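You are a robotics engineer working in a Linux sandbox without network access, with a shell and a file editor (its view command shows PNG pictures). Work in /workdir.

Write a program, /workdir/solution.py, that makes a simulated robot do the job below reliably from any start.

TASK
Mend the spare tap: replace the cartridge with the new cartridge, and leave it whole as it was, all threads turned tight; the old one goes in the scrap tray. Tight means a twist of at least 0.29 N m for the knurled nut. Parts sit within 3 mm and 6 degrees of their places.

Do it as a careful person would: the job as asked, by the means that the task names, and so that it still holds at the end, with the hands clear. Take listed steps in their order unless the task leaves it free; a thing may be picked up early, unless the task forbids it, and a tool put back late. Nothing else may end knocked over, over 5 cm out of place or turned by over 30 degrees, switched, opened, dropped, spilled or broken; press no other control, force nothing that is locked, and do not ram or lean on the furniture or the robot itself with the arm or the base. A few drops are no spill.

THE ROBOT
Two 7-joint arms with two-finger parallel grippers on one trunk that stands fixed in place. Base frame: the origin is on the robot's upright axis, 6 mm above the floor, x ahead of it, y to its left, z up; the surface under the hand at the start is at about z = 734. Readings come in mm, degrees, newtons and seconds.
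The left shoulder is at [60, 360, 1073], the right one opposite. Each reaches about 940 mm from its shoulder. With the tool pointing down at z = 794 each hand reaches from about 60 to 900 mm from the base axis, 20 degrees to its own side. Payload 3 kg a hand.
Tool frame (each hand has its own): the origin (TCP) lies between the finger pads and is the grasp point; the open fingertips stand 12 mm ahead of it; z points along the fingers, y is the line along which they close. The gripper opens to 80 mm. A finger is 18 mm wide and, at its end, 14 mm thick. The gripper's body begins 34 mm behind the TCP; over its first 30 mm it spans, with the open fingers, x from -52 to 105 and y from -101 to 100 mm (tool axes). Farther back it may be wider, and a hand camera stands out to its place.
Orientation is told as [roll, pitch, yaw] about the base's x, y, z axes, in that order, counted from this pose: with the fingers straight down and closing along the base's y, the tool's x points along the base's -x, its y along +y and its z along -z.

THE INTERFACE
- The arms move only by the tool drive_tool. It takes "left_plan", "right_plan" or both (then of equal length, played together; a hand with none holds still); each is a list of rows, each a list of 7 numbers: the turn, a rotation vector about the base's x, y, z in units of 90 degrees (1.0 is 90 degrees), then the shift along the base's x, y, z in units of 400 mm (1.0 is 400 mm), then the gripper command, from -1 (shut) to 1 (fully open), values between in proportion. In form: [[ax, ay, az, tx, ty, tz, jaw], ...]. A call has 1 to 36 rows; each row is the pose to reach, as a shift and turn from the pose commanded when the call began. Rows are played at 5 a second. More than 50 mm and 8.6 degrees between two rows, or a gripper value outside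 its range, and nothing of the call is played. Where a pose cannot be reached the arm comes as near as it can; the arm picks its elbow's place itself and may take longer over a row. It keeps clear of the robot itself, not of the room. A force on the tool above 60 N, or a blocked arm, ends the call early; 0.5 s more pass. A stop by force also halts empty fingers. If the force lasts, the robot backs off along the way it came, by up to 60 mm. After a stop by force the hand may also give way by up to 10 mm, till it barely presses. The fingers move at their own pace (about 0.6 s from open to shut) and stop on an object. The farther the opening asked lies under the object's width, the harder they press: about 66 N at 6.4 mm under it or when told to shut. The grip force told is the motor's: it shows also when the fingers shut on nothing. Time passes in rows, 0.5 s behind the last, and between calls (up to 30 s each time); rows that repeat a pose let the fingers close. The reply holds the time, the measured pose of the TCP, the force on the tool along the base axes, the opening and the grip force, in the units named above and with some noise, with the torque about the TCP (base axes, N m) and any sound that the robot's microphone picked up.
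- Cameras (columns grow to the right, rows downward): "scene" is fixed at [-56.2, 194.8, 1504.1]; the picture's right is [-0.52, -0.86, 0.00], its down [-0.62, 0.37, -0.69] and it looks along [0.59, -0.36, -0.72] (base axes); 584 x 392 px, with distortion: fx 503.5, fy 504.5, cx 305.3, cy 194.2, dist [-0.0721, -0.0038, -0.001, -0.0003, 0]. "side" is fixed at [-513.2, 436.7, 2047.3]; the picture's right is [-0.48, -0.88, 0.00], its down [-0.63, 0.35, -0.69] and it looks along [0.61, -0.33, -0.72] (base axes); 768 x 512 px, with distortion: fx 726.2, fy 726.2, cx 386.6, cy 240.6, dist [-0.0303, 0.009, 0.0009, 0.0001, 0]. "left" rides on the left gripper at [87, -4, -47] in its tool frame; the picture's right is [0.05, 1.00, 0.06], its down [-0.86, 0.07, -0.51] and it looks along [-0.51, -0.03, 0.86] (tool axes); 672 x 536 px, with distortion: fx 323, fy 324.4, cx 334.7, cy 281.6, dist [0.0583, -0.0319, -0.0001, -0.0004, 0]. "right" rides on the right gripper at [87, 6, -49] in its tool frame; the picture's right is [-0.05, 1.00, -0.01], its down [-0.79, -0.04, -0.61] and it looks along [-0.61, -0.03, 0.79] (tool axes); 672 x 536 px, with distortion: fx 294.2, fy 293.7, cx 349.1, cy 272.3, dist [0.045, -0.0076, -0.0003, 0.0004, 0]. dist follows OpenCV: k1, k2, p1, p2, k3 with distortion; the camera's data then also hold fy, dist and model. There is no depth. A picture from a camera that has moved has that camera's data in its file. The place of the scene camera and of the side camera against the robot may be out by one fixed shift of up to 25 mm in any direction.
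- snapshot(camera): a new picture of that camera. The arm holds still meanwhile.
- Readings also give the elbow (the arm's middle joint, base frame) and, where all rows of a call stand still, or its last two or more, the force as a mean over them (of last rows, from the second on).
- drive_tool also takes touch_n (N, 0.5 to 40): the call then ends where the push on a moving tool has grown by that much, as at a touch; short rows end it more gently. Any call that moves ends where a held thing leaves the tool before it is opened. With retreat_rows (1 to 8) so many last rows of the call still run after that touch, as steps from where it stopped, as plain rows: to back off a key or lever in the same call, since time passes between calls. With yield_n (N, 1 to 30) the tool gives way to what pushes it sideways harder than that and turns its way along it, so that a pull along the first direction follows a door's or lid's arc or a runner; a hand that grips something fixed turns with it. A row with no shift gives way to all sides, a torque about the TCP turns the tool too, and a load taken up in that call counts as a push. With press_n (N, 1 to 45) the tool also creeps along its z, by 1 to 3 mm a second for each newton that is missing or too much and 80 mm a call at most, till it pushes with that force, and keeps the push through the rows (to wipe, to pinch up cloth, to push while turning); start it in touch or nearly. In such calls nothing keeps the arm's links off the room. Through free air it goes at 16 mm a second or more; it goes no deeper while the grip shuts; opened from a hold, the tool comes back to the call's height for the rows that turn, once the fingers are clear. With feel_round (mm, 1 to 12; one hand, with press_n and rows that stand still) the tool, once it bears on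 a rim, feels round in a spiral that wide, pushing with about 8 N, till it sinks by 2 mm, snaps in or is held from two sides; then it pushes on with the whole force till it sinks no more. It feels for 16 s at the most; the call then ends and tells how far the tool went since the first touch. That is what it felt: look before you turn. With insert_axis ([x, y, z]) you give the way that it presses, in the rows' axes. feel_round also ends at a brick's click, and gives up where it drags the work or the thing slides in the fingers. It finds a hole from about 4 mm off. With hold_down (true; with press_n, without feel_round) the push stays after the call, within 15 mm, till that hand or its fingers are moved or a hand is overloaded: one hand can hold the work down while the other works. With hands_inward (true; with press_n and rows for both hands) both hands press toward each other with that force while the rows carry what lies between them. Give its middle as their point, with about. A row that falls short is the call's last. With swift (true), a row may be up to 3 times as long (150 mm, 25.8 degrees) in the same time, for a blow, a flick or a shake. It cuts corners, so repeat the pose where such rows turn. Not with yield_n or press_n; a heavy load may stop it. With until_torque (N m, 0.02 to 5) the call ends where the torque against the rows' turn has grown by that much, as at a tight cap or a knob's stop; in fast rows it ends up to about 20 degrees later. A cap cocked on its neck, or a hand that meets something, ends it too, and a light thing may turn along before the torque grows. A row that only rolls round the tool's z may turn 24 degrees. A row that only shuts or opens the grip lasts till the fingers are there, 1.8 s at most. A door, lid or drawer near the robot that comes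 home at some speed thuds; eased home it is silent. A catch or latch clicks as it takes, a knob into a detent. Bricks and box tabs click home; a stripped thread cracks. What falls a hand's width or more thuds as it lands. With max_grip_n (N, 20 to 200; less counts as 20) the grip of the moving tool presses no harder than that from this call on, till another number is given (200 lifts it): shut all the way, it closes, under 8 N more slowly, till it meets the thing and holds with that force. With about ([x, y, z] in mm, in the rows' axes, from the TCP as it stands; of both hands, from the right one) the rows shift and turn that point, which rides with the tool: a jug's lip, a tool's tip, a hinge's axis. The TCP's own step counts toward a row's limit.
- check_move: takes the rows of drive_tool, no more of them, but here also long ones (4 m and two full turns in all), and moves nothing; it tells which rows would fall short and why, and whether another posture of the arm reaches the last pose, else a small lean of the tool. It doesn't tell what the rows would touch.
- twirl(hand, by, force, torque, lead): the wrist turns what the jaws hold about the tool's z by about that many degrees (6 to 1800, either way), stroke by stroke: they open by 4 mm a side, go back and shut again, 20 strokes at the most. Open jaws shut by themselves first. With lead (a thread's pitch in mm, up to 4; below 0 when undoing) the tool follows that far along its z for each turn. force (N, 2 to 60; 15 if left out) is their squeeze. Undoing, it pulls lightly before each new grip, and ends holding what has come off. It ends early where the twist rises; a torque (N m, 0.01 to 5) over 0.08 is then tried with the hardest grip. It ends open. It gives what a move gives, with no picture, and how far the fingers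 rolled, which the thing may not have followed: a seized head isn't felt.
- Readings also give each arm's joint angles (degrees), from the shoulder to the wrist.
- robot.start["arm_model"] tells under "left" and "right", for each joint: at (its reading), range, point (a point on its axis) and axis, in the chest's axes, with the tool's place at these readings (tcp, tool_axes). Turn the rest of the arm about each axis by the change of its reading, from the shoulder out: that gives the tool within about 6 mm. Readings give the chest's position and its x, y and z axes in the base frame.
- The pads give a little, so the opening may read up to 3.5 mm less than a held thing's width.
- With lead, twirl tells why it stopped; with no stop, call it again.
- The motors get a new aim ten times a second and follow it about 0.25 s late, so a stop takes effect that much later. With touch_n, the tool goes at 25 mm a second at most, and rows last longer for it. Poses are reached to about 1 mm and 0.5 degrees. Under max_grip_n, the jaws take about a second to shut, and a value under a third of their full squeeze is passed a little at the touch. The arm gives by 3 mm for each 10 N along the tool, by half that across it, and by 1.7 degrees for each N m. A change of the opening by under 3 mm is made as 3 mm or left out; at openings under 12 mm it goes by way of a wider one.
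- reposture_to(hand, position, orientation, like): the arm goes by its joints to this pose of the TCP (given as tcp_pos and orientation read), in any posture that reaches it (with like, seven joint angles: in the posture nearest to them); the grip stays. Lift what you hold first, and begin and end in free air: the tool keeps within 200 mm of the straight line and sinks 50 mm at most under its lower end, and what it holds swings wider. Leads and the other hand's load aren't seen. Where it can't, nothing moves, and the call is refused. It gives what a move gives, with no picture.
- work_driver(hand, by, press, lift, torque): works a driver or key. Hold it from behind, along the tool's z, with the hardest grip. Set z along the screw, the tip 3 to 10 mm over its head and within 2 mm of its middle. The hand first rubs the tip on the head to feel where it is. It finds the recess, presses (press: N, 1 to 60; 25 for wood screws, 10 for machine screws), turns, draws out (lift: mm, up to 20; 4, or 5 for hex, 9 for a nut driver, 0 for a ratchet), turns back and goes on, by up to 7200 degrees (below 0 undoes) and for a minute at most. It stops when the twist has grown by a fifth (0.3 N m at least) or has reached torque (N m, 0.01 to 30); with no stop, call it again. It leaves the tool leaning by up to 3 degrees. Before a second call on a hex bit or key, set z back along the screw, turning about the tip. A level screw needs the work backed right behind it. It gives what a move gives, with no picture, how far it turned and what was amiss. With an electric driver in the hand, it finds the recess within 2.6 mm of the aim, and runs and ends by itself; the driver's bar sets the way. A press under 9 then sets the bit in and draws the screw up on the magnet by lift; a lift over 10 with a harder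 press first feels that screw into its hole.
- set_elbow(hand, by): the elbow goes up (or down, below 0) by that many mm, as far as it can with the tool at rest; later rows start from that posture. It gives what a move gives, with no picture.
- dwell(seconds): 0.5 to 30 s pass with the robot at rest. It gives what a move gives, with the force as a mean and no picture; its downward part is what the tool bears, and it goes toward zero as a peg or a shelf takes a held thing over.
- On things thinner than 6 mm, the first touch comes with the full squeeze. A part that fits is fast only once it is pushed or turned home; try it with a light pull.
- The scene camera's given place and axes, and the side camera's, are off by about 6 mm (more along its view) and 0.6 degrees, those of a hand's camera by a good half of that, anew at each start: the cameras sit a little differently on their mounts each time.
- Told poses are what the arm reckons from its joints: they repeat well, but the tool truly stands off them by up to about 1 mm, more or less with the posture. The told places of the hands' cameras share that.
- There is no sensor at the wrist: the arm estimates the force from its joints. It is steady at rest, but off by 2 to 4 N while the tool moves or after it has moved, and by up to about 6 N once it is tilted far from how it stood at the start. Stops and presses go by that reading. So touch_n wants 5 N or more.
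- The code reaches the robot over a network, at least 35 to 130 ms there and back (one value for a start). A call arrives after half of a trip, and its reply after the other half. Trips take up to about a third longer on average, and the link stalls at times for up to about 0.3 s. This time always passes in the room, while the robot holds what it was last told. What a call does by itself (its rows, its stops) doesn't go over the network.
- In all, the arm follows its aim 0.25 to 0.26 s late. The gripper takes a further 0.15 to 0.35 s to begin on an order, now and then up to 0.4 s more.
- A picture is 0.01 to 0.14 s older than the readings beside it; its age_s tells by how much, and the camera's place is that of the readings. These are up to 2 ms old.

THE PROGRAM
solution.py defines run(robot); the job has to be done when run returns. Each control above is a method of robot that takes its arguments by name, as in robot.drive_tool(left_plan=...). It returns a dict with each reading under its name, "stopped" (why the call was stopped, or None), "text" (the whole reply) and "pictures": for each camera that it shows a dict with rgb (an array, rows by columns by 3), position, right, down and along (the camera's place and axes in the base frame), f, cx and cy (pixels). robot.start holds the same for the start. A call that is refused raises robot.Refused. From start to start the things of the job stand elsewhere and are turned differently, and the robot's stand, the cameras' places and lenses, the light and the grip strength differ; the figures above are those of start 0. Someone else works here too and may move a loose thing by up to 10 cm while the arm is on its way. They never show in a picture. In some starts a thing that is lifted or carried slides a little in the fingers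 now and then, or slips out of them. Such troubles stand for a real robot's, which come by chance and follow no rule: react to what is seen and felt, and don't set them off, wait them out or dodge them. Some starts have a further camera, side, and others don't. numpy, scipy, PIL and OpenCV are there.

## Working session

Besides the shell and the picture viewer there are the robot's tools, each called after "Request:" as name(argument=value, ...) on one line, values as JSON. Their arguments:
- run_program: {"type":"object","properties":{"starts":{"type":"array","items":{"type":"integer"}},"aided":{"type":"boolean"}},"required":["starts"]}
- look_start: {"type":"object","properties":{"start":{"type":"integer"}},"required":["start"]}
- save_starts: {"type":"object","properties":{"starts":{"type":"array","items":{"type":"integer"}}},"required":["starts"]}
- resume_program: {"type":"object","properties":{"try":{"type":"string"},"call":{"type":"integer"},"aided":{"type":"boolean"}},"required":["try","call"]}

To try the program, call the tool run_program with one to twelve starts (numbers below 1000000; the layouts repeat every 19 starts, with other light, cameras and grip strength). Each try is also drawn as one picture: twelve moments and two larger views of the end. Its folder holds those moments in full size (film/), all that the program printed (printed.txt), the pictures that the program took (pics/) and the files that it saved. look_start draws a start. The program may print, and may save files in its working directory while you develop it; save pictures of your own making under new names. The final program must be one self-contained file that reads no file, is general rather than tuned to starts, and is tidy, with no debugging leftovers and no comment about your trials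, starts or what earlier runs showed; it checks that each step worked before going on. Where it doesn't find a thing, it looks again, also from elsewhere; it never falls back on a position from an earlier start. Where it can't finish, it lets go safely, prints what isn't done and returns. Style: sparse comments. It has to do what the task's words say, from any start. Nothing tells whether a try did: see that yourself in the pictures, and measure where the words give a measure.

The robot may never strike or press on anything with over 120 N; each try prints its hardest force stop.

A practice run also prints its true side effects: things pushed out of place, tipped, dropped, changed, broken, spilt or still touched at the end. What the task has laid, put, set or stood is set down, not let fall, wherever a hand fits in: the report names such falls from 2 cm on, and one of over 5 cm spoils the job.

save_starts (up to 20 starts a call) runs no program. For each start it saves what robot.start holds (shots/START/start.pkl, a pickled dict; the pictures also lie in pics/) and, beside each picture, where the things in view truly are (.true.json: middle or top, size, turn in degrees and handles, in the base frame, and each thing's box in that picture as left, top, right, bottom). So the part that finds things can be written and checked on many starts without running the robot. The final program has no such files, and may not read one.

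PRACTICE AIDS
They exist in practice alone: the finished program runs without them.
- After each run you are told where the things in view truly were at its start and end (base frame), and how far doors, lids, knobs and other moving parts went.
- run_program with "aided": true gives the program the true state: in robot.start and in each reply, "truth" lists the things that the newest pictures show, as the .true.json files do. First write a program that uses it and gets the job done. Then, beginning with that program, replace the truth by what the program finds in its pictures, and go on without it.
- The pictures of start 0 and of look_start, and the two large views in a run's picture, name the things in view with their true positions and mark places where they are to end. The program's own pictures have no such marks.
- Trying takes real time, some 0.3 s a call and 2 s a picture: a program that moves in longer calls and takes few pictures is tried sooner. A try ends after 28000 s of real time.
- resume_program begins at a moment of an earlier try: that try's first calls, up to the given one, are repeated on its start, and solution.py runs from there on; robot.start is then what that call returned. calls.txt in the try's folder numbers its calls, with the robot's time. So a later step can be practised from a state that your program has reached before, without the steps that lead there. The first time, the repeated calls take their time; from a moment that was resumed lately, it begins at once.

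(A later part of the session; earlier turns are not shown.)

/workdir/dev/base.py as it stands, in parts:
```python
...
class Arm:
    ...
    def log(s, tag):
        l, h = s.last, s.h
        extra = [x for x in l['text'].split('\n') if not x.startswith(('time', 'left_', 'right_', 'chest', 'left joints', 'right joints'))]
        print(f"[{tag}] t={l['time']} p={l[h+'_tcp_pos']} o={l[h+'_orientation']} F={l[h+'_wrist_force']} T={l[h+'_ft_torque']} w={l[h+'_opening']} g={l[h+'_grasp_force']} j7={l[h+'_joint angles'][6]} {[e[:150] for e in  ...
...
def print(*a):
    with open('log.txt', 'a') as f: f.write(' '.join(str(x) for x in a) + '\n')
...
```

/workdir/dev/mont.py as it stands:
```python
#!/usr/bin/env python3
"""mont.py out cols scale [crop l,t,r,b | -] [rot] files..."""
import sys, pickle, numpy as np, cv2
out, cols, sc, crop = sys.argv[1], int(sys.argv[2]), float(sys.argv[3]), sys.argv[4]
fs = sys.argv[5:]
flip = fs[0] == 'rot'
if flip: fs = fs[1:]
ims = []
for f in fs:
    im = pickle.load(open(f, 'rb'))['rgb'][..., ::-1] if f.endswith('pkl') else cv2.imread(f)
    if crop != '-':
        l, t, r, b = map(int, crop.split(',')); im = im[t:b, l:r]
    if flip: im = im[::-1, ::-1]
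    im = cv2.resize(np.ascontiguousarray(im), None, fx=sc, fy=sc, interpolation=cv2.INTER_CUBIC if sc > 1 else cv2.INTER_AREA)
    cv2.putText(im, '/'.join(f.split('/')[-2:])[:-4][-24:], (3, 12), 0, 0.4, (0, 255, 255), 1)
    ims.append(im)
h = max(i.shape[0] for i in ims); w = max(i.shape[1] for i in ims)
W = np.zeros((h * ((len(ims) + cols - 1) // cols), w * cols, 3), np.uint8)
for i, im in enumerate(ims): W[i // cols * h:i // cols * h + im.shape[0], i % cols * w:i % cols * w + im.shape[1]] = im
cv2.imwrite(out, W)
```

```bash
cd /workdir; R=$(ls -d runs/* | tail -1); echo $R; grep -v "^right\|^chest\|^left_[joet]" $R/log.txt | sed 's/ j7=[-0-9.]*//; s/knurled //; s/(left hand): the force.*//; s/ p=\[[^]]*\]//; s/ g=[0-9.]*//' | tr '\n' '~' | sed "s/~      \[('nut', \[[^]]*\],/ /g" | tr '~' '\n' | cut -c1-200
```

```text
runs/009_start0
[dwell] t=372.8 o=[-0.1, -0.3, -89.7] F=[-3.1, -1.5, 1.1] T=[0.32, -0.31, 0.26] w=47.0 []
[dwell] t=376.4 o=[-0.1, -0.3, -89.7] F=[-3.2, -1.6, 1.1] T=[0.31, -0.32, 0.26] w=47.0 []
[dwell] t=377.5 o=[-0.1, -0.3, -89.7] F=[-3.1, -1.5, 1.2] T=[0.3, -0.3, 0.27] w=47.0 []
[dwell] t=378.6 o=[-0.1, -0.3, -89.7] F=[-3.2, -1.5, 1.0] T=[0.29, -0.31, 0.27] w=47.0 []
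time: 378.6
left_wrist_force: [-3.2, -1.5, 1.0]
left_mean force: [-3.19, -1.5, 1.07]
left_ft_torque: [0.29, -0.31, 0.27]
left_grasp_force: 65.7
[rel] t=380.5 o=[-0.1, -0.3, -90.4] F=[-2.7, -1.5, 0.2] T=[0.26, -0.22, 0.18] w=47.0 []  -19.0, 0)]
[rel] t=382.3 o=[-0.1, -0.3, -91.4] F=[-2.4, -2.1, 0.9] T=[0.36, -0.2, 0.22] w=47.0 []  -20.0, 0)]
[rel] t=384.1 o=[-0.1, -0.3, -92.5] F=[-2.6, -2.6, 0.7] T=[0.42, -0.24, 0.25] w=47.0 []  -21.0, 0)]
[rel] t=385.9 o=[-0.1, -0.3, -93.5] F=[-3.7, -2.1, 0.6] T=[0.4, -0.41, 0.24] w=47.0 []  -22.0, 0)]
[rel] t=387.7 o=[-0.1, -0.2, -94.6] F=[-2.4, -2.6, -0.6] T=[0.37, -0.31, 0.1] w=47.0 []  -23.0, 0)]
[rel] t=389.6 o=[-0.1, -0.2, -95.3] F=[-2.6, -1.4, 0.0] T=[0.3, -0.28, 0.07] w=47.0 []  -24.0, 0)]
[rel] t=391.4 o=[-0.1, -0.2, -96.4] F=[-2.3, -1.2, 0.3] T=[0.33, -0.17, 0.14] w=47.0 []  -25.0, 0)]
[rel] t=393.2 o=[-0.1, -0.2, -97.5] F=[-0.9, -2.5, 0.0] T=[0.29, 0.03, 0.14] w=47.0 []  -26.0, 0)]
[rel] t=395.0 o=[-0.1, -0.2, -98.1] F=[-1.0, -2.5, 0.1] T=[0.26, 0.0, 0.17] w=47.0 []  -27.0, 0)]
[rel] t=396.8 o=[-0.1, -0.2, -99.2] F=[-0.5, -3.6, -0.6] T=[0.32, 0.04, 0.17] w=47.0 []  -28.0, 0)]
[rel] t=398.7 o=[-0.1, -0.2, -100.2] F=[0.0, -3.8, -0.4] T=[0.33, -0.02, 0.22] w=47.0 []  -29.0, 0)]
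[rel] t=400.5 o=[-0.1, -0.2, -101.3] F=[-1.9, -3.6, -1.5] T=[0.28, -0.2, 0.35] w=47.0 []  -30.0, 0)]
[rel] t=402.3 o=[-0.1, -0.2, -102.1] F=[-1.7, -2.6, -0.3] T=[0.27, -0.19, 0.42] w=47.0 []  -31.0, 0)]
[rel] t=404.1 o=[-0.1, -0.3, -103.1] F=[-1.1, -3.1, 0.2] T=[0.39, -0.08, 0.43] w=47.0 []  -32.0, 0)]
[rel] t=405.9 o=[-0.1, -0.3, -104.1] F=[-1.4, -3.2, 0.1] T=[0.38, -0.26, 0.37] w=47.0 []  -33.0, 0)]
[rel] t=407.8 o=[-0.1, -0.3, -105.1] F=[-2.4, -3.7, 0.8] T=[0.43, -0.31, 0.41] w=47.0 []  -34.0, 0)]
[rel] t=409.6 o=[-0.1, -0.3, -106.0] F=[-1.7, -2.9, -0.7] T=[0.34, -0.25, 0.37] w=47.0 []  -35.0, 0)]
[rel] t=411.4 o=[-0.1, -0.3, -107.2] F=[-2.0, -2.3, 0.5] T=[0.23, -0.38, 0.37] w=47.0 []  -36.0, 0)]
[rel] t=413.2 o=[-0.1, -0.3, -108.1] F=[-3.2, -2.0, 0.7] T=[0.19, -0.39, 0.3] w=47.0 []  -37.0, 0)]
[rel] t=415.1 o=[-0.1, -0.3, -109.1] F=[-4.2, -1.9, 0.8] T=[0.16, -0.39, 0.29] w=47.0 []  -38.0, 0)]
[rel] t=416.9 o=[-0.1, -0.3, -110.0] F=[-3.0, -2.5, 0.4] T=[0.25, -0.21, 0.38] w=47.0 []  -39.0, 0)]
[rel] t=418.7 o=[-0.1, -0.3, -111.3] F=[-2.5, -1.9, -0.4] T=[0.33, -0.17, 0.19] w=47.0 []  -40.0, 0)]
[rel] t=420.5 o=[-0.1, -0.3, -111.8] F=[-2.0, -1.3, -0.5] T=[0.35, -0.17, 0.42] w=47.0 []  -40.0, 0)]
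[rel] t=422.4 o=[-0.1, -0.3, -111.9] F=[-2.3, -1.6, -0.5] T=[0.36, -0.17, 0.98] w=47.0 []  -40.0, 0)]
[rel] t=424.2 o=[-0.1, -0.3, -111.9] F=[-2.7, -2.0, -0.6] T=[0.37, -0.19, 1.57] w=47.0 []  -40.0, 0)]
[rel] t=426.0 o=[0.0, -0.3, -112.0] F=[-2.5, -2.8, -0.7] T=[0.39, -0.11, 2.19] w=47.0 []  -41.0, 0)]
[rel] t=427.8 o=[0.0, -0.2, -117.0] F=[-4.5, -1.8, 1.3] T=[0.3, -0.61, 1.69] w=47.2 []  -40.0, 0)]
[rel] t=429.6 o=[0.0, -0.2, -120.8] F=[-1.3, 0.9, 0.3] T=[0.25, -0.38, 1.65] w=47.2 []  -40.0, 0)]
[rel] t=431.6 o=[0.0, -0.2, -125.4] F=[-3.5, -3.2, -1.1] T=[0.34, -0.07, 1.47] w=47.0 []  -40.0, 0)]
[rel] t=433.4 o=[-0.1, -0.3, -129.4] F=[-2.7, -1.0, 0.2] T=[0.3, -0.19, 1.2] w=46.5 []  -40.0, 0)]
[rel] t=435.2 o=[-0.1, -0.3, -131.9] F=[-3.3, -0.3, 1.3] T=[0.37, -0.24, 2.23] w=46.5 []  -41.0, 0)]
[rel] t=437.0 o=[0.0, -0.2, -136.0] F=[-2.4, 1.8, 2.6] T=[0.35, -0.29, 2.2] w=47.0 []  -41.0, 0)]
[rel] t=438.8 o=[0.0, -0.2, -140.3] F=[-5.1, -1.7, -0.3] T=[0.17, -0.3, 2.09] w=47.2 []  -40.0, 0)]
[rel] t=440.6 o=[-0.1, -0.2, -144.8] F=[-3.2, 2.7, 1.2] T=[0.11, -0.19, 1.78] w=47.2 []  -40.0, 0)]
time: 440.6
left_wrist_force: [-3.2, 2.7, 1.2]
left_mean force: [-3.46, 3.16, 1.75]
left_ft_torque: [0.11, -0.19, 1.78]
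left_grasp_force: 66.7
left joints allow a turn about the tool's z of: [140.0, -260.0]
```

Request:
save_starts(starts=[19,20,21,22,23,24,25,26,27,28,29,30,31,32,33,34,35,36,37,38])

```text
shots/19: start.pkl, pics/000_scene.true.json, pics/000_right.true.json, pics/000_left.true.json, pics/000_side.true.json
shots/20: start.pkl, pics/000_scene.true.json, pics/000_right.true.json, pics/000_left.true.json, pics/000_side.true.json
shots/21: start.pkl, pics/000_scene.true.json, pics/000_right.true.json, pics/000_left.true.json, pics/000_side.true.json
shots/22: start.pkl, pics/000_scene.true.json, pics/000_right.true.json, pics/000_left.true.json, pics/000_side.true.json
shots/23: start.pkl, pics/000_scene.true.json, pics/000_right.true.json, pics/000_left.true.json, pics/000_side.true.json
shots/24: start.pkl, pics/000_scene.true.json, pics/000_right.true.json, pics/000_left.true.json, pics/000_side.true.json
shots/25: start.pkl, pics/000_scene.true.json, pics/000_right.true.json, pics/000_left.true.json, pics/000_side.true.json
shots/26: start.pkl, pics/000_scene.true.json, pics/000_right.true.json, pics/000_left.true.json, pics/000_side.true.json
shots/27: start.pkl, pics/000_scene.true.json, pics/000_right.true.json, pics/000_left.true.json, pics/000_side.true.json
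shots/28: start.pkl, pics/000_scene.true.json, pics/000_right.true.json, pics/000_left.true.json, pics/000_side.true.json
shots/29: start.pkl, pics/000_scene.true.json, pics/000_right.true.json, pics/000_left.true.json, pics/000_side.true.json
shots/30: start.pkl, pics/000_scene.true.json, pics/000_right.true.json, pics/000_left.true.json, pics/000_side.true.json
shots/31: start.pkl, pics/000_scene.true.json, pics/000_right.true.json, pics/000_left.true.json, pics/000_side.true.json
shots/32: start.pkl, pics/000_scene.true.json, pics/000_right.true.json, pics/000_left.true.json, pics/000_side.true.json
shots/33: start.pkl, pics/000_scene.true.json, pics/000_right.true.json, pics/000_left.true.json, pics/000_side.true.json
shots/34: start.pkl, pics/000_scene.true.json, pics/000_right.true.json, pics/000_left.true.json, pics/000_side.true.json
shots/35: start.pkl, pics/000_scene.true.json, pics/000_right.true.json, pics/000_left.true.json, pics/000_side.true.json
shots/36: start.pkl, pics/000_scene.true.json, pics/000_right.true.json, pics/000_left.true.json, pics/000_side.true.json
shots/37: start.pkl, pics/000_scene.true.json, pics/000_right.true.json, pics/000_left.true.json, pics/000_side.true.json
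shots/38: start.pkl, pics/000_scene.true.json, pics/000_right.true.json, pics/000_left.true.json, pics/000_side.true.json
```

```bash
cd /workdir
python3 -c "
import json,pickle,glob
for s in [0,19,38,1,20,2,21,3,22,4,23,5,24,6,25,7,26,8,27,9,28,10,29,11,30,12,31,13,32,14,33,15,34,16,35,17,36,18,37]:
    T={}
    for f in glob.glob(f'shots/{s}/pics/*.true.json'):
        for t in json.load(open(f))['things']: T[t['name']]=t
    o=f'{s:3d} {len(glob.glob(f\"shots/{s}/pics/*.png\"))}'
    for n in ['cover dome','new cartridge','scrap tray','spare tap leaflet']:
        t=T.get(n)
        o+= ' | '+(f\"{t['centre'][0]:4.0f} {t['centre'][1]:4.0f} {t['foot_top_z'][0]:3.0f} y{t['yaw']:4.0f} t{t['tilt']} h{t['size'][2]:.0f}\" if t else '-')
    print(o)
"
```

```text
  0 4 |  448  -40 814 y -83 t0 h48 |  444   90 734 y  89 t0 h77 |  496 -176 735 y -88 t0 h24 |  698   37 734 y -65 t0 h265
 19 4 |  448  -40 814 y -83 t0 h48 |  444   90 734 y  89 t0 h77 |  496 -176 735 y -88 t0 h24 |  698   37 734 y -65 t0 h265
 38 4 |  448  -40 814 y -83 t0 h48 |  444   91 734 y  89 t0 h77 |  497 -175 735 y -88 t0 h24 |  698   37 734 y -65 t0 h265
  1 4 |  601    1 811 y -91 t0 h48 |  724   85 732 y -28 t0 h76 | - |  871    9 731 y -95 t0 h265
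 20 4 |  601    0 811 y -91 t0 h48 |  724   84 732 y -29 t0 h76 |  630 -127 732 y -79 t0 h23 | -
  2 4 |  506   62 814 y -94 t0 h49 |  627   93 732 y 101 t0 h79 |  536  -85 732 y -84 t0 h25 |  798   86 732 y-105 t0 h265
 21 4 |  506   62 814 y -94 t0 h49 |  627   93 732 y 101 t0 h79 |  536  -85 732 y -84 t0 h25 | -
  3 4 |  516  -79 809 y -93 t0 h47 |  363  -65 730 y   7 t0 h76 |  543 -220 730 y -90 t0 h23 |  746  -67 730 y -95 t0 h265
 22 4 |  516  -79 809 y -93 t0 h47 |  363  -65 730 y   7 t0 h76 |  543 -220 730 y -90 t0 h23 |  746  -67 730 y -95 t0 h265
  4 4 |  484   20 816 y -93 t0 h46 |  545  134 739 y 140 t0 h74 |  502 -143 739 y -86 t0 h24 |  810   36 738 y -88 t0 h265
 23 4 |  484   20 816 y -93 t0 h46 |  545  134 739 y 140 t0 h74 |  502 -143 739 y -86 t0 h24 | -
  5 4 |  419   48 812 y -85 t0 h47 |  503  185 734 y  -9 t0 h76 |  475  -96 734 y -99 t0 h25 |  679  128 734 y -82 t0 h265
 24 4 |  419   48 812 y -85 t0 h47 |  503  185 734 y  -9 t0 h76 |  475  -96 734 y -99 t0 h25 |  679  128 734 y -82 t0 h265
  6 4 |  457  -40 827 y -86 t0 h50 |  348   27 742 y-114 t0 h81 |  492 -177 742 y -82 t0 h25 |  658   15 742 y -82 t0 h265
 25 4 |  457  -40 827 y -86 t0 h50 |  348   27 742 y-114 t0 h81 |  492 -177 742 y -82 t0 h25 |  658   15 742 y -82 t0 h265
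  7 4 |  443  110 823 y -85 t0 h48 |  577  125 744 y -85 t0 h77 |  471  -24 744 y -92 t0 h25 |  718  229 743 y -80 t0 h265
 26 4 |  443  110 823 y -85 t0 h48 |  577  125 744 y -85 t0 h77 |  471  -24 744 y -92 t0 h25 |  718  229 743 y -80 t0 h265
  8 4 |  579   63 831 y -93 t0 h51 |  533  194 746 y -62 t0 h82 |  600  -63 746 y-104 t0 h23 |  806   47 746 y -88 t0 h265
 27 4 |  579   63 831 y -93 t0 h51 |  533  194 746 y -62 t0 h82 |  600  -63 746 y-104 t0 h23 |  806   47 746 y -88 t0 h265
  9 4 |  551   84 821 y -89 t0 h51 |  617   56 737 y-154 t0 h81 |  564  -76 737 y -86 t0 h24 | -
 28 4 |  551   84 821 y -89 t0 h51 |  617   56 737 y-154 t0 h81 |  564  -76 737 y -86 t0 h24 |  825  157 737 y -75 t0 h265
 10 4 |  546   83 810 y -91 t0 h47 |  618  300 731 y-148 t1 h75 |  562  -46 732 y -91 t0 h23 |  853  109 731 y -95 t0 h265
 29 4 |  546   83 810 y -91 t0 h47 |  618  300 731 y-148 t1 h75 |  562  -46 732 y -91 t0 h23 | -
 11 4 |  499  -34 808 y -86 t0 h46 |  436   76 731 y-134 t0 h74 |  605  136 731 y-166 t0 h23 | -
 30 4 |  499  -34 808 y -86 t0 h46 |  436   76 731 y-134 t0 h74 |  605  136 731 y-166 t0 h23 |  816   -2 731 y -82 t0 h265
 12 4 |  468  -54 809 y -94 t0 h45 |  557 -199 734 y 114 t0 h72 |  368   64 734 y-145 t0 h25 |  747  -56 734 y -94 t0 h265
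 31 4 |  468  -54 809 y -94 t0 h45 |  557 -199 734 y 114 t0 h72 |  368   64 734 y-145 t0 h25 |  747  -56 734 y -94 t0 h265
 13 4 |  461   54 809 y -85 t0 h45 |  478  142 734 y 151 t0 h72 |  484  -85 734 y -97 t0 h23 |  679  142 734 y -83 t0 h265
 32 4 |  461   54 809 y -85 t0 h45 |  478  142 734 y 151 t0 h72 |  484  -85 734 y -97 t0 h23 |  679  142 734 y -83 t0 h265
 14 4 |  488  -25 808 y -96 t0 h44 |  574   56 734 y -49 t0 h71 |  493 -172 734 y -82 t0 h24 | -
 33 4 |  488  -25 808 y -96 t0 h44 |  574   56 734 y -49 t0 h71 |  493 -172 734 y -82 t0 h24 |  797  -27 734 y-113 t0 h265
 15 4 |  468   34 810 y -89 t0 h47 |  537  101 732 y  77 t0 h75 |  493  -91 732 y-102 t0 h24 | -
 34 4 |  468   35 810 y -89 t0 h47 |  537  101 732 y  77 t0 h75 |  493  -90 732 y-102 t0 h24 |  770   94 732 y -94 t0 h265
 16 4 |  454  110 828 y -83 t0 h47 |  398  258 749 y 142 t0 h75 |  512  -29 749 y -97 t0 h24 |  693  237 749 y -82 t0 h265
 35 4 |  454  110 828 y -83 t0 h47 |  398  258 749 y 142 t0 h75 |  512  -29 749 y -97 t0 h24 |  693  237 749 y -82 t0 h265
 17 4 |  575  -39 827 y -92 t0 h50 |  572  162 743 y -83 t0 h81 |  608 -187 743 y -87 t0 h23 | -
 36 4 |  575  -39 827 y -92 t0 h50 |  572  162 743 y -83 t0 h81 |  608 -187 743 y -87 t0 h23 | -
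 18 4 |  431  106 809 y -83 t0 h44 |  433  328 735 y  89 t1 h71 |  491  -49 735 y -78 t0 h25 |  678  162 735 y -90 t0 h265
 37 4 |  431  106 809 y -83 t0 h44 |  433  328 735 y  89 t1 h71 |  491  -49 735 y -78 t0 h25 | -
```

```bash
cd /workdir; cat > dev/hand.py <<'EOF'
import numpy as np, cv2, pickle
from scipy.spatial.transform import Rotation as Rot

SHOULDER = {'left': np.array([60.0, 360.0]), 'right': np.array([60.0, -360.0])}

def log(*a):
    with open('log.txt', 'a') as f: f.write(' '.join(str(x) for x in a) + '\n')

def wrap(a, span=360.0):
    return (a + span / 2) % span - span / 2

def heading(deg):
    return np.array([np.cos(np.radians(deg)), np.sin(np.radians(deg))])

PARTS = ('mixer handle', 'cover dome', 'knurled nut', 'thrust ring', 'cartridge', 'new cartridge', 'scrap tray', 'spare tap leaflet', 'scrap')
TRUTH = {}
COUNT = [0]
def note(r):
    ch = []
    for t in r.get('truth') or []:
        if t['name'] in PARTS:
            o = TRUTH.get(t['name'])
            if 'centre' in t and (o is None or np.abs(np.r_[np.subtract(o['centre'], t['centre']), o['yaw'] - t['yaw'], o['tilt'] - t['tilt']]).max() > 0):
                ch.append(f"{t['name']}:{[int(v) for v in t['centre']]} y{t['yaw']:.0f} t{t['tilt']}")
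            TRUTH[t['name']] = t
    return ch

class Hand:
    def __init__(s, robot, side):
        s.robot, s.side, s.reply = robot, side, robot.start
        s.aim, s.aim_yaw = s.pos, s.reply[side + '_orientation'][2]
        s.jaw = s.opening if s.reply[side + '_grasp_force'] < 5 else 0.0
    def read(s, n): return np.array(s.reply[s.side + '_' + n], float)
    pos = property(lambda s: s.read('tcp_pos'))
    force = property(lambda s: s.read('wrist_force'))
    twist = property(lambda s: s.read('ft_torque')[2])
    opening = property(lambda s: float(s.read('opening')))
    yaw = property(lambda s: s.aim_yaw + wrap(s.read('orientation')[2] - s.aim_yaw))
    def yaw_range(s, xy):
        d = np.asarray(xy)[:2] - SHOULDER[s.side]
        az = np.degrees(np.arctan2(d[1], d[0]))
        return (az - 195, az + 100) if s.side == 'left' else (az - 100, az + 195)
    def move(s, xy=None, z=None, yaw=None, jaw=None, step=40.0, turn=8.0, hold=0, tag='', **kw):
        goal = np.r_[s.aim[:2] if xy is None else np.asarray(xy, float)[:2], s.aim[2] if z is None else z]
        yaw = s.aim_yaw if yaw is None else yaw
        if jaw is not None: s.jaw = jaw
        while True:
            d, a = goal - s.aim, yaw - s.aim_yaw
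            n = max(1, int(np.ceil(max(np.linalg.norm(d) / step, abs(a) / turn))))
            m = min(n, 36 - hold)
            fr = [(i + 1) / n for i in range(m)] + [1.0] * (hold if m == n else 0)
            rows = [[0.0, 0.0, float(a * f / 90), *map(float, d * f / 400), float(s.jaw / 40 - 1)] for f in fr]
            s.reply = l = s.robot.drive_tool(**{s.side + '_plan': rows}, **kw)
            COUNT[0] += 1
            if l['stopped'] or 'out of reach' in l['text']:
                f = np.clip((s.pos - s.aim) @ d / max(d @ d, 1e-9), 0, 1)
                s.aim_yaw = s.yaw if abs(a) > 0.01 else s.aim_yaw
                s.aim = s.aim + f * d if "on the row's line" in l['text'] else s.pos
            else:
                s.aim, s.aim_yaw = s.aim + d * fr[-1], s.aim_yaw + a * fr[-1]
            h = s.side
            extra = [x[:90] for x in l['text'].split('\n') if not x.startswith(('time', 'left_', 'right_', 'chest', 'left joints', 'right joints'))]
            log(f"{COUNT[0]} {h[0]} {tag} t={l['time']} p={l[h+'_tcp_pos']} e={np.round(s.pos - s.aim, 1).tolist()} o={l[h+'_orientation']} F={l[h+'_wrist_force']} Tz={l[h+'_ft_torque'][2]} w={l[h+'_opening']} g={l[h+'_grasp_force']:.0f}", *extra, *note(l))
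            if l['stopped'] or 'out of reach' in l['text']: return False
            if m == n: return True
    def look(s, name, cam=None):
        cam = cam or s.side
        r = s.robot.snapshot(camera=cam)
        COUNT[0] += 1
        log(COUNT[0], 'look', name, *note(r))
        p = dict(r['pictures'][cam]); q = dict(p); q.pop('rgb')
        q.update(truth=dict(TRUTH), tcp=np.array(r.get(s.side + '_tcp_pos', s.pos)), ori=r.get(s.side + '_orientation', s.read('orientation')), opening=s.opening, call=COUNT[0], side=s.side)
        q['png'] = cv2.imencode('.png', p['rgb'][..., ::-1])[1]
        pickle.dump(q, open(f'{COUNT[0]:03d}_{name}.pkl', 'wb'))
        return p
EOF
cat > dev/a1.py <<'EOF'
def axis(name):
    t = TRUTH[name]; s = TRUTH['scale']
    off = {'mixer handle': 33.0, 'cartridge': 1.5, 'new cartridge': 1.5}.get(name, 0) * s
    return np.array(t['centre'][:2]) + off * heading(t['yaw'] + 90)

def run(robot):
    note(robot.start)
    L, R = Hand(robot, 'left'), Hand(robot, 'right')
    R.move(z=max(R.aim[2], 1110)); R.move([330, -540], 1150)
    L.move(z=max(L.aim[2], 1100))
    for y in (220, 60, -100):
        L.move([340, y], 1080, hold=2); L.look('survey')
    L.look('scene', 'scene')
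    s = TRUTH['scale'] = TRUTH['mixer handle']['size'][1] / 107
    tap, ty = axis('cover dome'), TRUTH['cover dome']['yaw'] + 90
    z0 = TRUTH['mixer handle']['foot_top_z'][1] - 162 * s
    H = lambda h: z0 + h * s
    for yw, dz, du, dv in ((0, 90, 0, 0), (35, 25, 0, 0), (-55, 25, 0, 0), (-145, 25, 0, 0), (-90, 70, 0, 0), (0, 22, 0, 0)):
        L.move(tap, H(162) + dz, ty + yw, hold=2); L.look('cal')
    L.move(jaw=0, hold=3); L.move(z=H(162) + 4, step=1.5, touch_n=6, tag='touchtop')
    L.move(z=H(162) + 25, jaw=60, hold=3)
    u, v = heading(ty), heading(ty + 90)
    spots = []
    def spot():
        obs = [(tap - u * k, 30) for k in (0, 40, 80, 120)] + [(axis('new cartridge'), 20)]
        lf = TRUTH['spare tap leaflet']; n = heading(lf['yaw'] + 90)
        best = None
        for a in range(-130, 30, 10):
            for b in list(range(140, 260, 10)) + [-140, -150]:
                p = tap + a * u + b * v
                c = min(np.hypot(max(abs((o - p) @ u + 26) - 78, 0), max(abs((o - p) @ v) - 100, 0)) - r for o, r in obs)
                c = min(c, (np.array(lf['centre'][:2]) - p) @ n - 96 - 70, np.linalg.norm(p - TRUTH['scrap']['top'][:2]) - 105)
                for q in spots: c = min(c, max(abs((p - q) @ u) - 68, abs((p - q) @ v) - 85))
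                sc = min(c, 10) * 100 - np.hypot(a, b)
                if best is None or sc > best[0]: best = sc, p
        spots.append(best[1]); log('spot', best)
        return best[1]
    def held(w):
        if abs(L.opening - w * s) > 4:
            L.look('lost', 'scene'); L.move(z=max(L.aim[2], H(200)), jaw=80, hold=10); L.look('lost'); L.look('lost', 'scene')
            raise SystemExit
    def park(name, w, grip_h, foot, clear):
        held(w)
        L.move(z=H(clear) + grip_h - H(foot) + 10, hold=2, tag='lift'); L.look(name + '_up'); held(w)
        p = spot()
        L.move(p, yaw=ty, tag='carry'); held(w)
        zt = z0 + grip_h - H(foot)
        L.move(z=zt + 20, hold=1, tag='lower'); held(w)
        L.move(z=zt - 6, step=2.5, touch_n=6, tag='set')
        z = L.pos[2]
        L.move(jaw=w * s + 20, hold=2); L.move(z=z + 45, hold=2); L.look(name + '_parked'); L.move(z=H(162) + 25)
        return z
    def fetch(name, short, w, z, yaw, **kw):
        L.move(z=H(162) + 30); L.move(axis(name), yaw=yaw, jaw=min(80, w * s + 24), hold=2); L.look(short + '_far')
        L.move(axis(name), z + 45, hold=2); L.look(short + '_near')
        L.move(axis(name), hold=1); L.move(z=z, hold=1, step=10); L.move(jaw=0, hold=4, **kw); L.look(short + '_got'); held(w)
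    try:
        L.move(z=H(148), hold=1); L.move(jaw=0, hold=3); L.look('handle_ref')
        L.move(z=H(148) + 20, step=2, tag='pull')
        zh = park('handle', 40, H(148), 129, 145)
        L.move(tap, jaw=74); L.move(z=H(165), hold=2); L.look('dome_on')
        L.move(z=H(118), hold=1, step=10); L.move(jaw=0, hold=3); L.look('dome_ref')
        L.move(z=H(118) + 20, step=2, tag='pull')
        zd = park('dome', 52, H(118), 80, 145)
        zn = max(H(112), H(145) - 30)
        L.move(tap, jaw=66); L.move(z=H(160), hold=2); L.look('nut_on'); L.move(z=zn, hold=1, step=10)
        hi = min(L.yaw_range(tap)[1], ty + 60); lo = hi - 240
        pts = []
        for k in range(8):
            L.move(z=zn, yaw=lo, turn=8, hold=1); L.move(jaw=0, hold=3); z1 = L.pos[2]; L.move(z=zn + 2.5)
            for j in range(4):
                L.move(z=L.aim[2] + 0.25, yaw=L.aim_yaw + 60, tag='undo'); pts.append(L.pos[:2])
                if L.pos[2] > z1 + 0.25 * (j + 1) + 1.3: break
            else:
                zn += 1; L.move(jaw=47 * s + 14, hold=2); continue
            break
        L.look('nut_ref'); L.move(z=L.aim[2] + 30, step=5)
        znp = park('nut', 47, zn, 87, 145)
        L.move(tap, jaw=54); L.move(z=H(160), hold=2); L.look('ring_on')
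        zr = H(106) + 13.3
        L.move(z=zr, hold=1, step=10); L.move(jaw=0, hold=6, max_grip_n=30); L.look('ring_ref'); L.move(z=zr + 15, step=4)
        zrp = park('ring', 34, zr, 106, 145)
        L.move(tap, jaw=40, max_grip_n=200); L.move(z=H(165), hold=2); L.look('old_on')
        L.move(z=H(135), hold=1, step=10); L.move(jaw=0, hold=3); L.look('old_ref'); L.move(z=H(165), step=3, tag='pull'); held(9)
        L.move(z=H(185), hold=2); L.look('old_up'); held(9)
        L.move(TRUTH['scrap']['top'][:2], hold=2, tag='carry'); L.look('tray_far'); held(9)
        L.move(TRUTH['scrap']['top'][:2], H(67) + 45, hold=2); L.look('tray_near'); held(9)
        L.move(TRUTH['scrap']['top'][:2]); L.move(z=H(67) - 3, step=3, touch_n=6, tag='set'); L.move(jaw=40, hold=2); L.move(z=H(130), hold=2); L.look('tray_done'); L.move(z=H(190))
        L.move(tap, jaw=60); L.move(z=H(125), hold=2); L.look('empty')
        nc = axis('new cartridge'); ny = TRUTH['new cartridge']['yaw'] + 90
        a, b = L.yaw_range(nc)
        for k in (0, -90, -180):
            g = a + (ny + k - a) % 360
            if g < b: break
        fetch('new cartridge', 'new', 9, H(67), g)
        L.move(z=H(185), tag='lift'); held(9); L.move(tap, yaw=ty + k, tag='carry'); L.move(z=H(167), hold=2); L.look('new_held'); held(9)
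        L.move(z=H(135) - 8, step=2, touch_n=25, tag='insert'); L.move(jaw=50, hold=2); L.move(z=H(165), yaw=ty, hold=2); L.look('new_on')
        fetch('thrust ring', 'ring', 34, zrp, ty, max_grip_n=30)
        L.move(z=H(145) + 28, tag='lift'); held(34); L.move(tap, hold=2, tag='carry'); L.look('ring_held'); held(34)
        L.move(z=zr - 4, step=3, touch_n=6, tag='insert'); L.move(jaw=54, hold=2, max_grip_n=200); L.move(z=H(160), hold=2); L.look('ring_back')
        fetch('knurled nut', 'nut', 47, znp, ty)
        L.move(z=H(145) + 15 + znp - z0, tag='lift'); held(47); L.move(tap, yaw=hi, hold=2, tag='carry'); L.look('nut_held'); held(47)
        L.move(z=H(83) + znp - z0, step=3, touch_n=8, tag='insert'); L.move(z=L.aim[2] - 2.5)
        for k in range(8):
            if not L.move(z=L.aim[2] - 1, yaw=lo, until_torque=0.6, tag='doup'): break
            z1 = L.pos[2]
            L.move(jaw=47 * s + 14, hold=2); L.move(z=z1, yaw=hi, hold=1); L.move(jaw=0, hold=3)
        for k in range(20):
            L.move(yaw=L.aim_yaw - 1.5, hold=2, tag='snug')
            if L.twist > 0.9: break
        L.move(jaw=66, hold=2); L.move(z=H(160), step=10); L.move(yaw=ty, hold=2); L.look('nut_back')
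        fetch('cover dome', 'dome', 52, zd, ty)
        L.move(z=H(145) + 15 + zd - z0, tag='lift'); held(52); L.move(tap, hold=2, tag='carry'); L.look('dome_held'); held(52)
        L.move(z=H(80) + zd - z0 - 16, step=3, touch_n=40, tag='insert'); L.move(jaw=74, hold=2); L.move(z=H(165), hold=2); L.look('dome_back')
        fetch('mixer handle', 'handle', 40, zh, TRUTH['mixer handle']['yaw'] + 90)
        L.move(z=H(145) + 15 + zh - z0, tag='lift'); held(40); L.move(tap, yaw=ty, hold=2, tag='carry'); L.look('handle_held'); held(40)
        L.move(z=H(129) + zh - z0 - 16, step=3, touch_n=40, tag='insert'); L.move(jaw=64, hold=2); L.move(z=H(162) + 22, hold=2); L.look('handle_back')
        L.move(z=H(300))
    except SystemExit:
        print('lost')
EOF
cat dev/hand.py dev/a1.py > solution.py
```

```text
(no output)
```

Request:
run_program(starts=[1,2,3], aided=true)

```text
start 1: the program crashed; ended at 0 s after 1 calls; force stops 0; side effects: none; picture: runs/011_start1/film.png
truly, at the start (base frame, mm): new cartridge middle [724.0, 85.0, 770.0], turned -28.0 degrees; cover dome middle [601.0, 1.0, 835.0], turned -91.0 degrees; mixer handle middle [568.0, 1.0, 876.0], turned -91.0 degrees; scrap top [630.0, -127.0, 735.0], turned -79.0 degrees; cream gift box right inner wall middle [611.0, 312.0, 733.0], turned to 0.0 degrees (shut 90.0, open 0.0); cream gift box right wall top middle [601.0, 342.0, 733.0], turned to 0.0 degrees (shut 90.0, open 0.0); cream gift box right outer wall middle [590.0, 372.0, 733.0], turned to -0.0 degrees (shut 90.0, open 0.0); cream gift box right front ear middle [508.0, 353.0, 733.0], turned to -0.0 degrees (shut 90.0, open 0.0); cream gift box right back ear middle [668.0, 406.0, 733.0], turned to 0.0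 degrees (shut 90.0, open 0.0); palm brush middle [580.0, -333.0, 767.0], turned -131.0 degrees; pink soap bottle middle [691.0, -336.0, 781.0], turned -65.0 degrees; cream gift box middle [552.0, 489.0, 733.0], turned -72.0 degrees; cream gift box front wall middle [471.0, 462.0, 733.0], turned to 0.0 degrees (shut 90.0, open 0.0); cream gift box right lid wing middle [746.0, 445.0, 733.0], turned to 0.0 degrees (shut 90.0, open 0.0); spare tap leaflet middle [871.0, 9.0, 864.0], turned -95.0 degrees; pink pump head middle [591.0, -437.0, 742.0], turned -85.0 degrees
truly, at the end (base frame, mm): new cartridge middle [724.0, 85.0, 770.0], turned -28.0 degrees; cover dome middle [601.0, 1.0, 835.0], turned -91.0 degrees; mixer handle middle [568.0, 1.0, 876.0], turned -91.0 degrees; scrap top [630.0, -127.0, 735.0], turned -79.0 degrees; cream gift box right inner wall middle [611.0, 312.0, 733.0], turned to 0.0 degrees (shut 90.0, open 0.0); cream gift box right wall top middle [601.0, 342.0, 733.0], turned to 0.0 degrees (shut 90.0, open 0.0); cream gift box right outer wall middle [590.0, 372.0, 733.0], turned to -0.0 degrees (shut 90.0, open 0.0); cream gift box right front ear middle [508.0, 353.0, 733.0], turned to -0.0 degrees (shut 90.0, open 0.0); cream gift box right back ear middle [668.0, 406.0, 733.0], turned to 0.0 degrees (shut 90.0, open 0.0); palm brush middle [580.0, -333.0, 767.0], turned -131.0 degrees; pink soap bottle middle [691.0, -336.0, 781.0], turned -65.0 degrees; cream gift box middle [552.0, 489.0, 733.0], turned -72.0 degrees; cream gift box front wall middle [471.0, 462.0, 733.0], turned to 0.0 degrees (shut 90.0, open 0.0); cream gift box right lid wing middle [746.0, 445.0, 733.0], turned to 0.0 degrees (shut 90.0, open 0.0); spare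 tap leaflet middle [871.0, 9.0, 864.0], turned -95.0 degrees; pink pump head middle [591.0, -437.0, 742.0], turned -85.0 degrees
truly, parts that move: cream gift box right inner wall turns from 90 (shut) to 0 (open) degrees: 0 at the start, 0 to 0 on the way, 0 at the end; cream gift box right wall top turns from 90 (shut) to 0 (open) degrees: 0 at the start, 0 to 0 on the way, 0 at the end; cream gift box right outer wall turns from 90 (shut) to 0 (open) degrees: -0 at the start, -0 to -0 on the way, -0 at the end; cream gift box right front ear turns from 90 (shut) to 0 (open) degrees: -0 at the start, -0 to -0 on the way, -0 at the end; cream gift box right back ear turns from 90 (shut) to 0 (open) degrees: 0 at the start, 0 to 0 on the way, 0 at the end; cream gift box front wall turns from 90 (shut) to 0 (open) degrees: 0 at the start, 0 to 0 on the way, 0 at the end; cream gift box right lid wing turns from 90 (shut) to 0 (open) degrees: 0 at the start, 0 to 0 on the way, 0 at the end
Traceback (most recent call last):
  File "solution.py", line 84, in run
    R.move(z=max(R.aim[2], 1110)); R.move([330, -540], 1150)
    ~~~~~~^^^^^^^^^^^^^^^^^^^^^^^
  File "solution.py", line 53, in move
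    s.reply = l = s.robot.drive_tool(**{s.side + '_plan': rows}, **kw)
                  ~~~~~~~~~~~~~~~~~~^^^^^^^^^^^^^^^^^^^^^^^^^^^^^^^^^^
Refused: 1.0025 is not a number from -1 to 1

start 2: the program ran to its end; ended at 67 s after 52 calls; force stops 0; side effects: none; picture: runs/011_start2/film.png
truly, at the start (base frame, mm): new cartridge middle [627.0, 93.0, 771.0], turned 101.0 degrees; cover dome middle [506.0, 62.0, 839.0], turned -94.0 degrees; mixer handle middle [472.0, 65.0, 881.0], turned -94.0 degrees; scrap top [536.0, -85.0, 736.0], turned -84.0 degrees; pink soap bottle middle [605.0, -248.0, 781.0], turned -110.0 degrees; palm brush middle [396.0, -270.0, 767.0], turned -101.0 degrees; scrap tray middle [536.0, -85.0, 744.0], turned -84.0 degrees; cream gift box right inner wall middle [560.0, 339.0, 733.0], turned to 0.0 degrees (shut 90.0, open 0.0); green soap bottle middle [664.0, -347.0, 781.0], turned -119.0 degrees; pink pump head middle [505.0, -387.0, 743.0], turned -66.0 degrees; cream gift box right wall top middle [552.0, 370.0, 733.0], turned to 0.0 degrees (shut 90.0, open 0.0); spare tap leaflet middle [798.0, 86.0, 865.0], turned -105.0 degrees; cream gift box right outer wall middle [543.0, 401.0, 733.0], turned to -0.0 degrees (shut 90.0, open 0.0); cream gift box right front ear middle [460.0, 387.0, 733.0], turned to -0.0 degrees (shut 90.0, open 0.0); cream gift box right back ear middle [622.0, 431.0, 733.0], turned to 0.0 degrees (shut 90.0, open 0.0); cream gift box right lid wing middle [703.0, 464.0, 733.0], turned to 0.0 degrees (shut 90.0, open 0.0)
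truly, at the end (base frame, mm): new cartridge middle [627.0, 93.0, 771.0], turned 101.0 degrees; knurled nut middle [506.0, 62.0, 836.0], turned 50.0 degrees; cover dome middle [429.0, -55.0, 757.0], turned -95.0 degrees; mixer handle middle [483.0, 204.0, 749.0], turned -94.0 degrees; cartridge middle [505.0, 62.0, 841.0], turned -94.0 degrees; scrap top [536.0, -85.0, 736.0], turned -84.0 degrees; scrap tray middle [536.0, -85.0, 744.0], turned -84.0 degrees; palm brush middle [396.0, -270.0, 767.0], turned -101.0 degrees; pink soap bottle middle [605.0, -248.0, 781.0], turned -110.0 degrees; pink pump head middle [505.0, -387.0, 743.0], turned -66.0 degrees; green soap bottle middle [664.0, -347.0, 781.0], turned -119.0 degrees; drip grid middle [417.0, -556.0, 744.0], turned -120.0 degrees; spare tap leaflet middle [798.0, 86.0, 865.0], turned -105.0 degrees
truly, parts that move: cream gift box right inner wall turns from 90 (shut) to 0 (open) degrees: 0 at the start, 0 to 0 on the way, 0 at the end; cream gift box right wall top turns from 90 (shut) to 0 (open) degrees: 0 at the start, 0 to 0 on the way, 0 at the end; cream gift box right outer wall turns from 90 (shut) to 0 (open) degrees: -0 at the start, -0 to -0 on the way, -0 at the end; cream gift box right front ear turns from 90 (shut) to 0 (open) degrees: -0 at the start, -0 to -0 on the way, -0 at the end; cream gift box right back ear turns from 90 (shut) to 0 (open) degrees: 0 at the start, 0 to 0 on the way, 0 at the end; cream gift box right lid wing turns from 90 (shut) to 0 (open) degrees: 0 at the start, 0 to 0 on the way, 0 at the end; cream gift box front wall turns from 90 (shut) to 0 (open) degrees: 0 at the start, 0 to 0 on the way, 0 at the end; cream gift box back wall turns from 90 (shut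) to 0 (open) degrees: -0 at the start, -0 to -0 on the way, -0 at the end
lost

start 3: the program ran to its end; ended at 397 s after 228 calls; force stops 0; side effects: none; picture: runs/011_start3/film.png
truly, at the start (base frame, mm): new cartridge middle [363.0, -65.0, 768.0], turned 7.0 degrees; cover dome middle [516.0, -79.0, 833.0], turned -93.0 degrees; mixer handle middle [484.0, -78.0, 874.0], turned -93.0 degrees; scrap top [543.0, -220.0, 734.0], turned -90.0 degrees; cream gift box right lid wing middle [649.0, 262.0, 731.0], turned to 0.0 degrees (shut 90.0, open 0.0); cream gift box right back ear middle [562.0, 268.0, 731.0], turned to 0.0 degrees (shut 90.0, open 0.0); cream gift box right inner wall middle [466.0, 214.0, 731.0], turned to 0.0 degrees (shut 90.0, open 0.0); cream gift box right wall top middle [472.0, 245.0, 731.0], turned to 0.0 degrees (shut 90.0, open 0.0); spare tap leaflet middle [746.0, -67.0, 863.0], turned -95.0 degrees; cream gift box right outer wall middle [478.0, 277.0, 731.0], turned to -0.0 degrees (shut 90.0, open 0.0); palm brush middle [514.0, -384.0, 765.0], turned -106.0 degrees; cream gift box lid middle [668.0, 364.0, 731.0], turned to -0.0 degrees (shut 90.0, open 0.0); cream gift box back wall middle [586.0, 380.0, 731.0], turned to -0.0 degrees (shut 90.0, open 0.0); cream gift box tuck flap middle [747.0, 348.0, 731.0], turned to -0.0 degrees (shut 90.0, open 0.0); pink soap bottle middle [587.0, -437.0, 779.0], turned -49.0 degrees; scrap tray middle [543.0, -220.0, 742.0], turned -90.0 degrees
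truly, at the end (base frame, mm): new cartridge middle [515.0, -79.0, 835.0], turned -93.0 degrees; knurled nut middle [516.0, -79.0, 830.0], turned -80.0 degrees; cover dome middle [404.0, 72.0, 757.0], turned -93.0 degrees; mixer handle middle [493.0, 62.0, 747.0], turned -93.0 degrees; cartridge middle [542.0, -219.0, 772.0], turned -93.0 degrees; scrap top [543.0, -220.0, 734.0], turned -90.0 degrees; cream gift box right inner wall middle [466.0, 214.0, 731.0], turned to 0.0 degrees (shut 90.0, open 0.0); cream gift box right wall top middle [472.0, 245.0, 731.0], turned to 0.0 degrees (shut 90.0, open 0.0); cream gift box right outer wall middle [478.0, 277.0, 731.0], turned to -0.0 degrees (shut 90.0, open 0.0); cream gift box right front ear middle [397.0, 300.0, 731.0], turned to -0.0 degrees (shut 90.0, open 0.0); cream gift box right back ear middle [562.0, 268.0, 731.0], turned to 0.0 degrees (shut 90.0, open 0.0); cream gift box right lid wing middle [649.0, 262.0, 731.0], turned to 0.0 degrees (shut 90.0, open 0.0); scrap tray middle [543.0, -220.0, 742.0], turned -90.0 degrees; spare tap leaflet middle [746.0, -67.0, 863.0], turned -95.0 degrees; cream gift box middle [502.0, 397.0, 731.0], turned -101.0 degrees; cream gift box front wall middle [419.0, 413.0, 731.0], turned to 0.0 degrees (shut 90.0, open 0.0)
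truly, parts that move: cream gift box right lid wing turns from 90 (shut) to 0 (open) degrees: 0 at the start, 0 to 0 on the way, 0 at the end; cream gift box right back ear turns from 90 (shut) to 0 (open) degrees: 0 at the start, 0 to 0 on the way, 0 at the end; cream gift box right inner wall turns from 90 (shut) to 0 (open) degrees: 0 at the start, 0 to 0 on the way, 0 at the end; cream gift box right wall top turns from 90 (shut) to 0 (open) degrees: 0 at the start, 0 to 0 on the way, 0 at the end; cream gift box right outer wall turns from 90 (shut) to 0 (open) degrees: -0 at the start, -0 to -0 on the way, -0 at the end; cream gift box lid turns from 90 (shut) to 0 (open) degrees: -0 at the start, -0 to -0 on the way, -0 at the end; cream gift box back wall turns from 90 (shut) to 0 (open) degrees: -0 at the start, -0 to -0 on the way, -0 at the end; cream gift box tuck flap turns from 90 (shut) to 0 (open) degrees: -0 at the start, -0 to -0 on the way, -0 at the end
lost
```

```bash
cd /workdir; du -sh runs/*; df -h . | tail -1
```

```text
22M	runs/002_start0
19M	runs/003_start0
13M	runs/004_start0
16M	runs/005_start0
6.5M	runs/006_start0
26M	runs/007_start0
23M	runs/008_start0
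4.8M	runs/009_start0
5.8M	runs/011_start1
26M	runs/011_start2
60M	runs/011_start3
/dev/vda        252G  1.9G   80G   3% /
```

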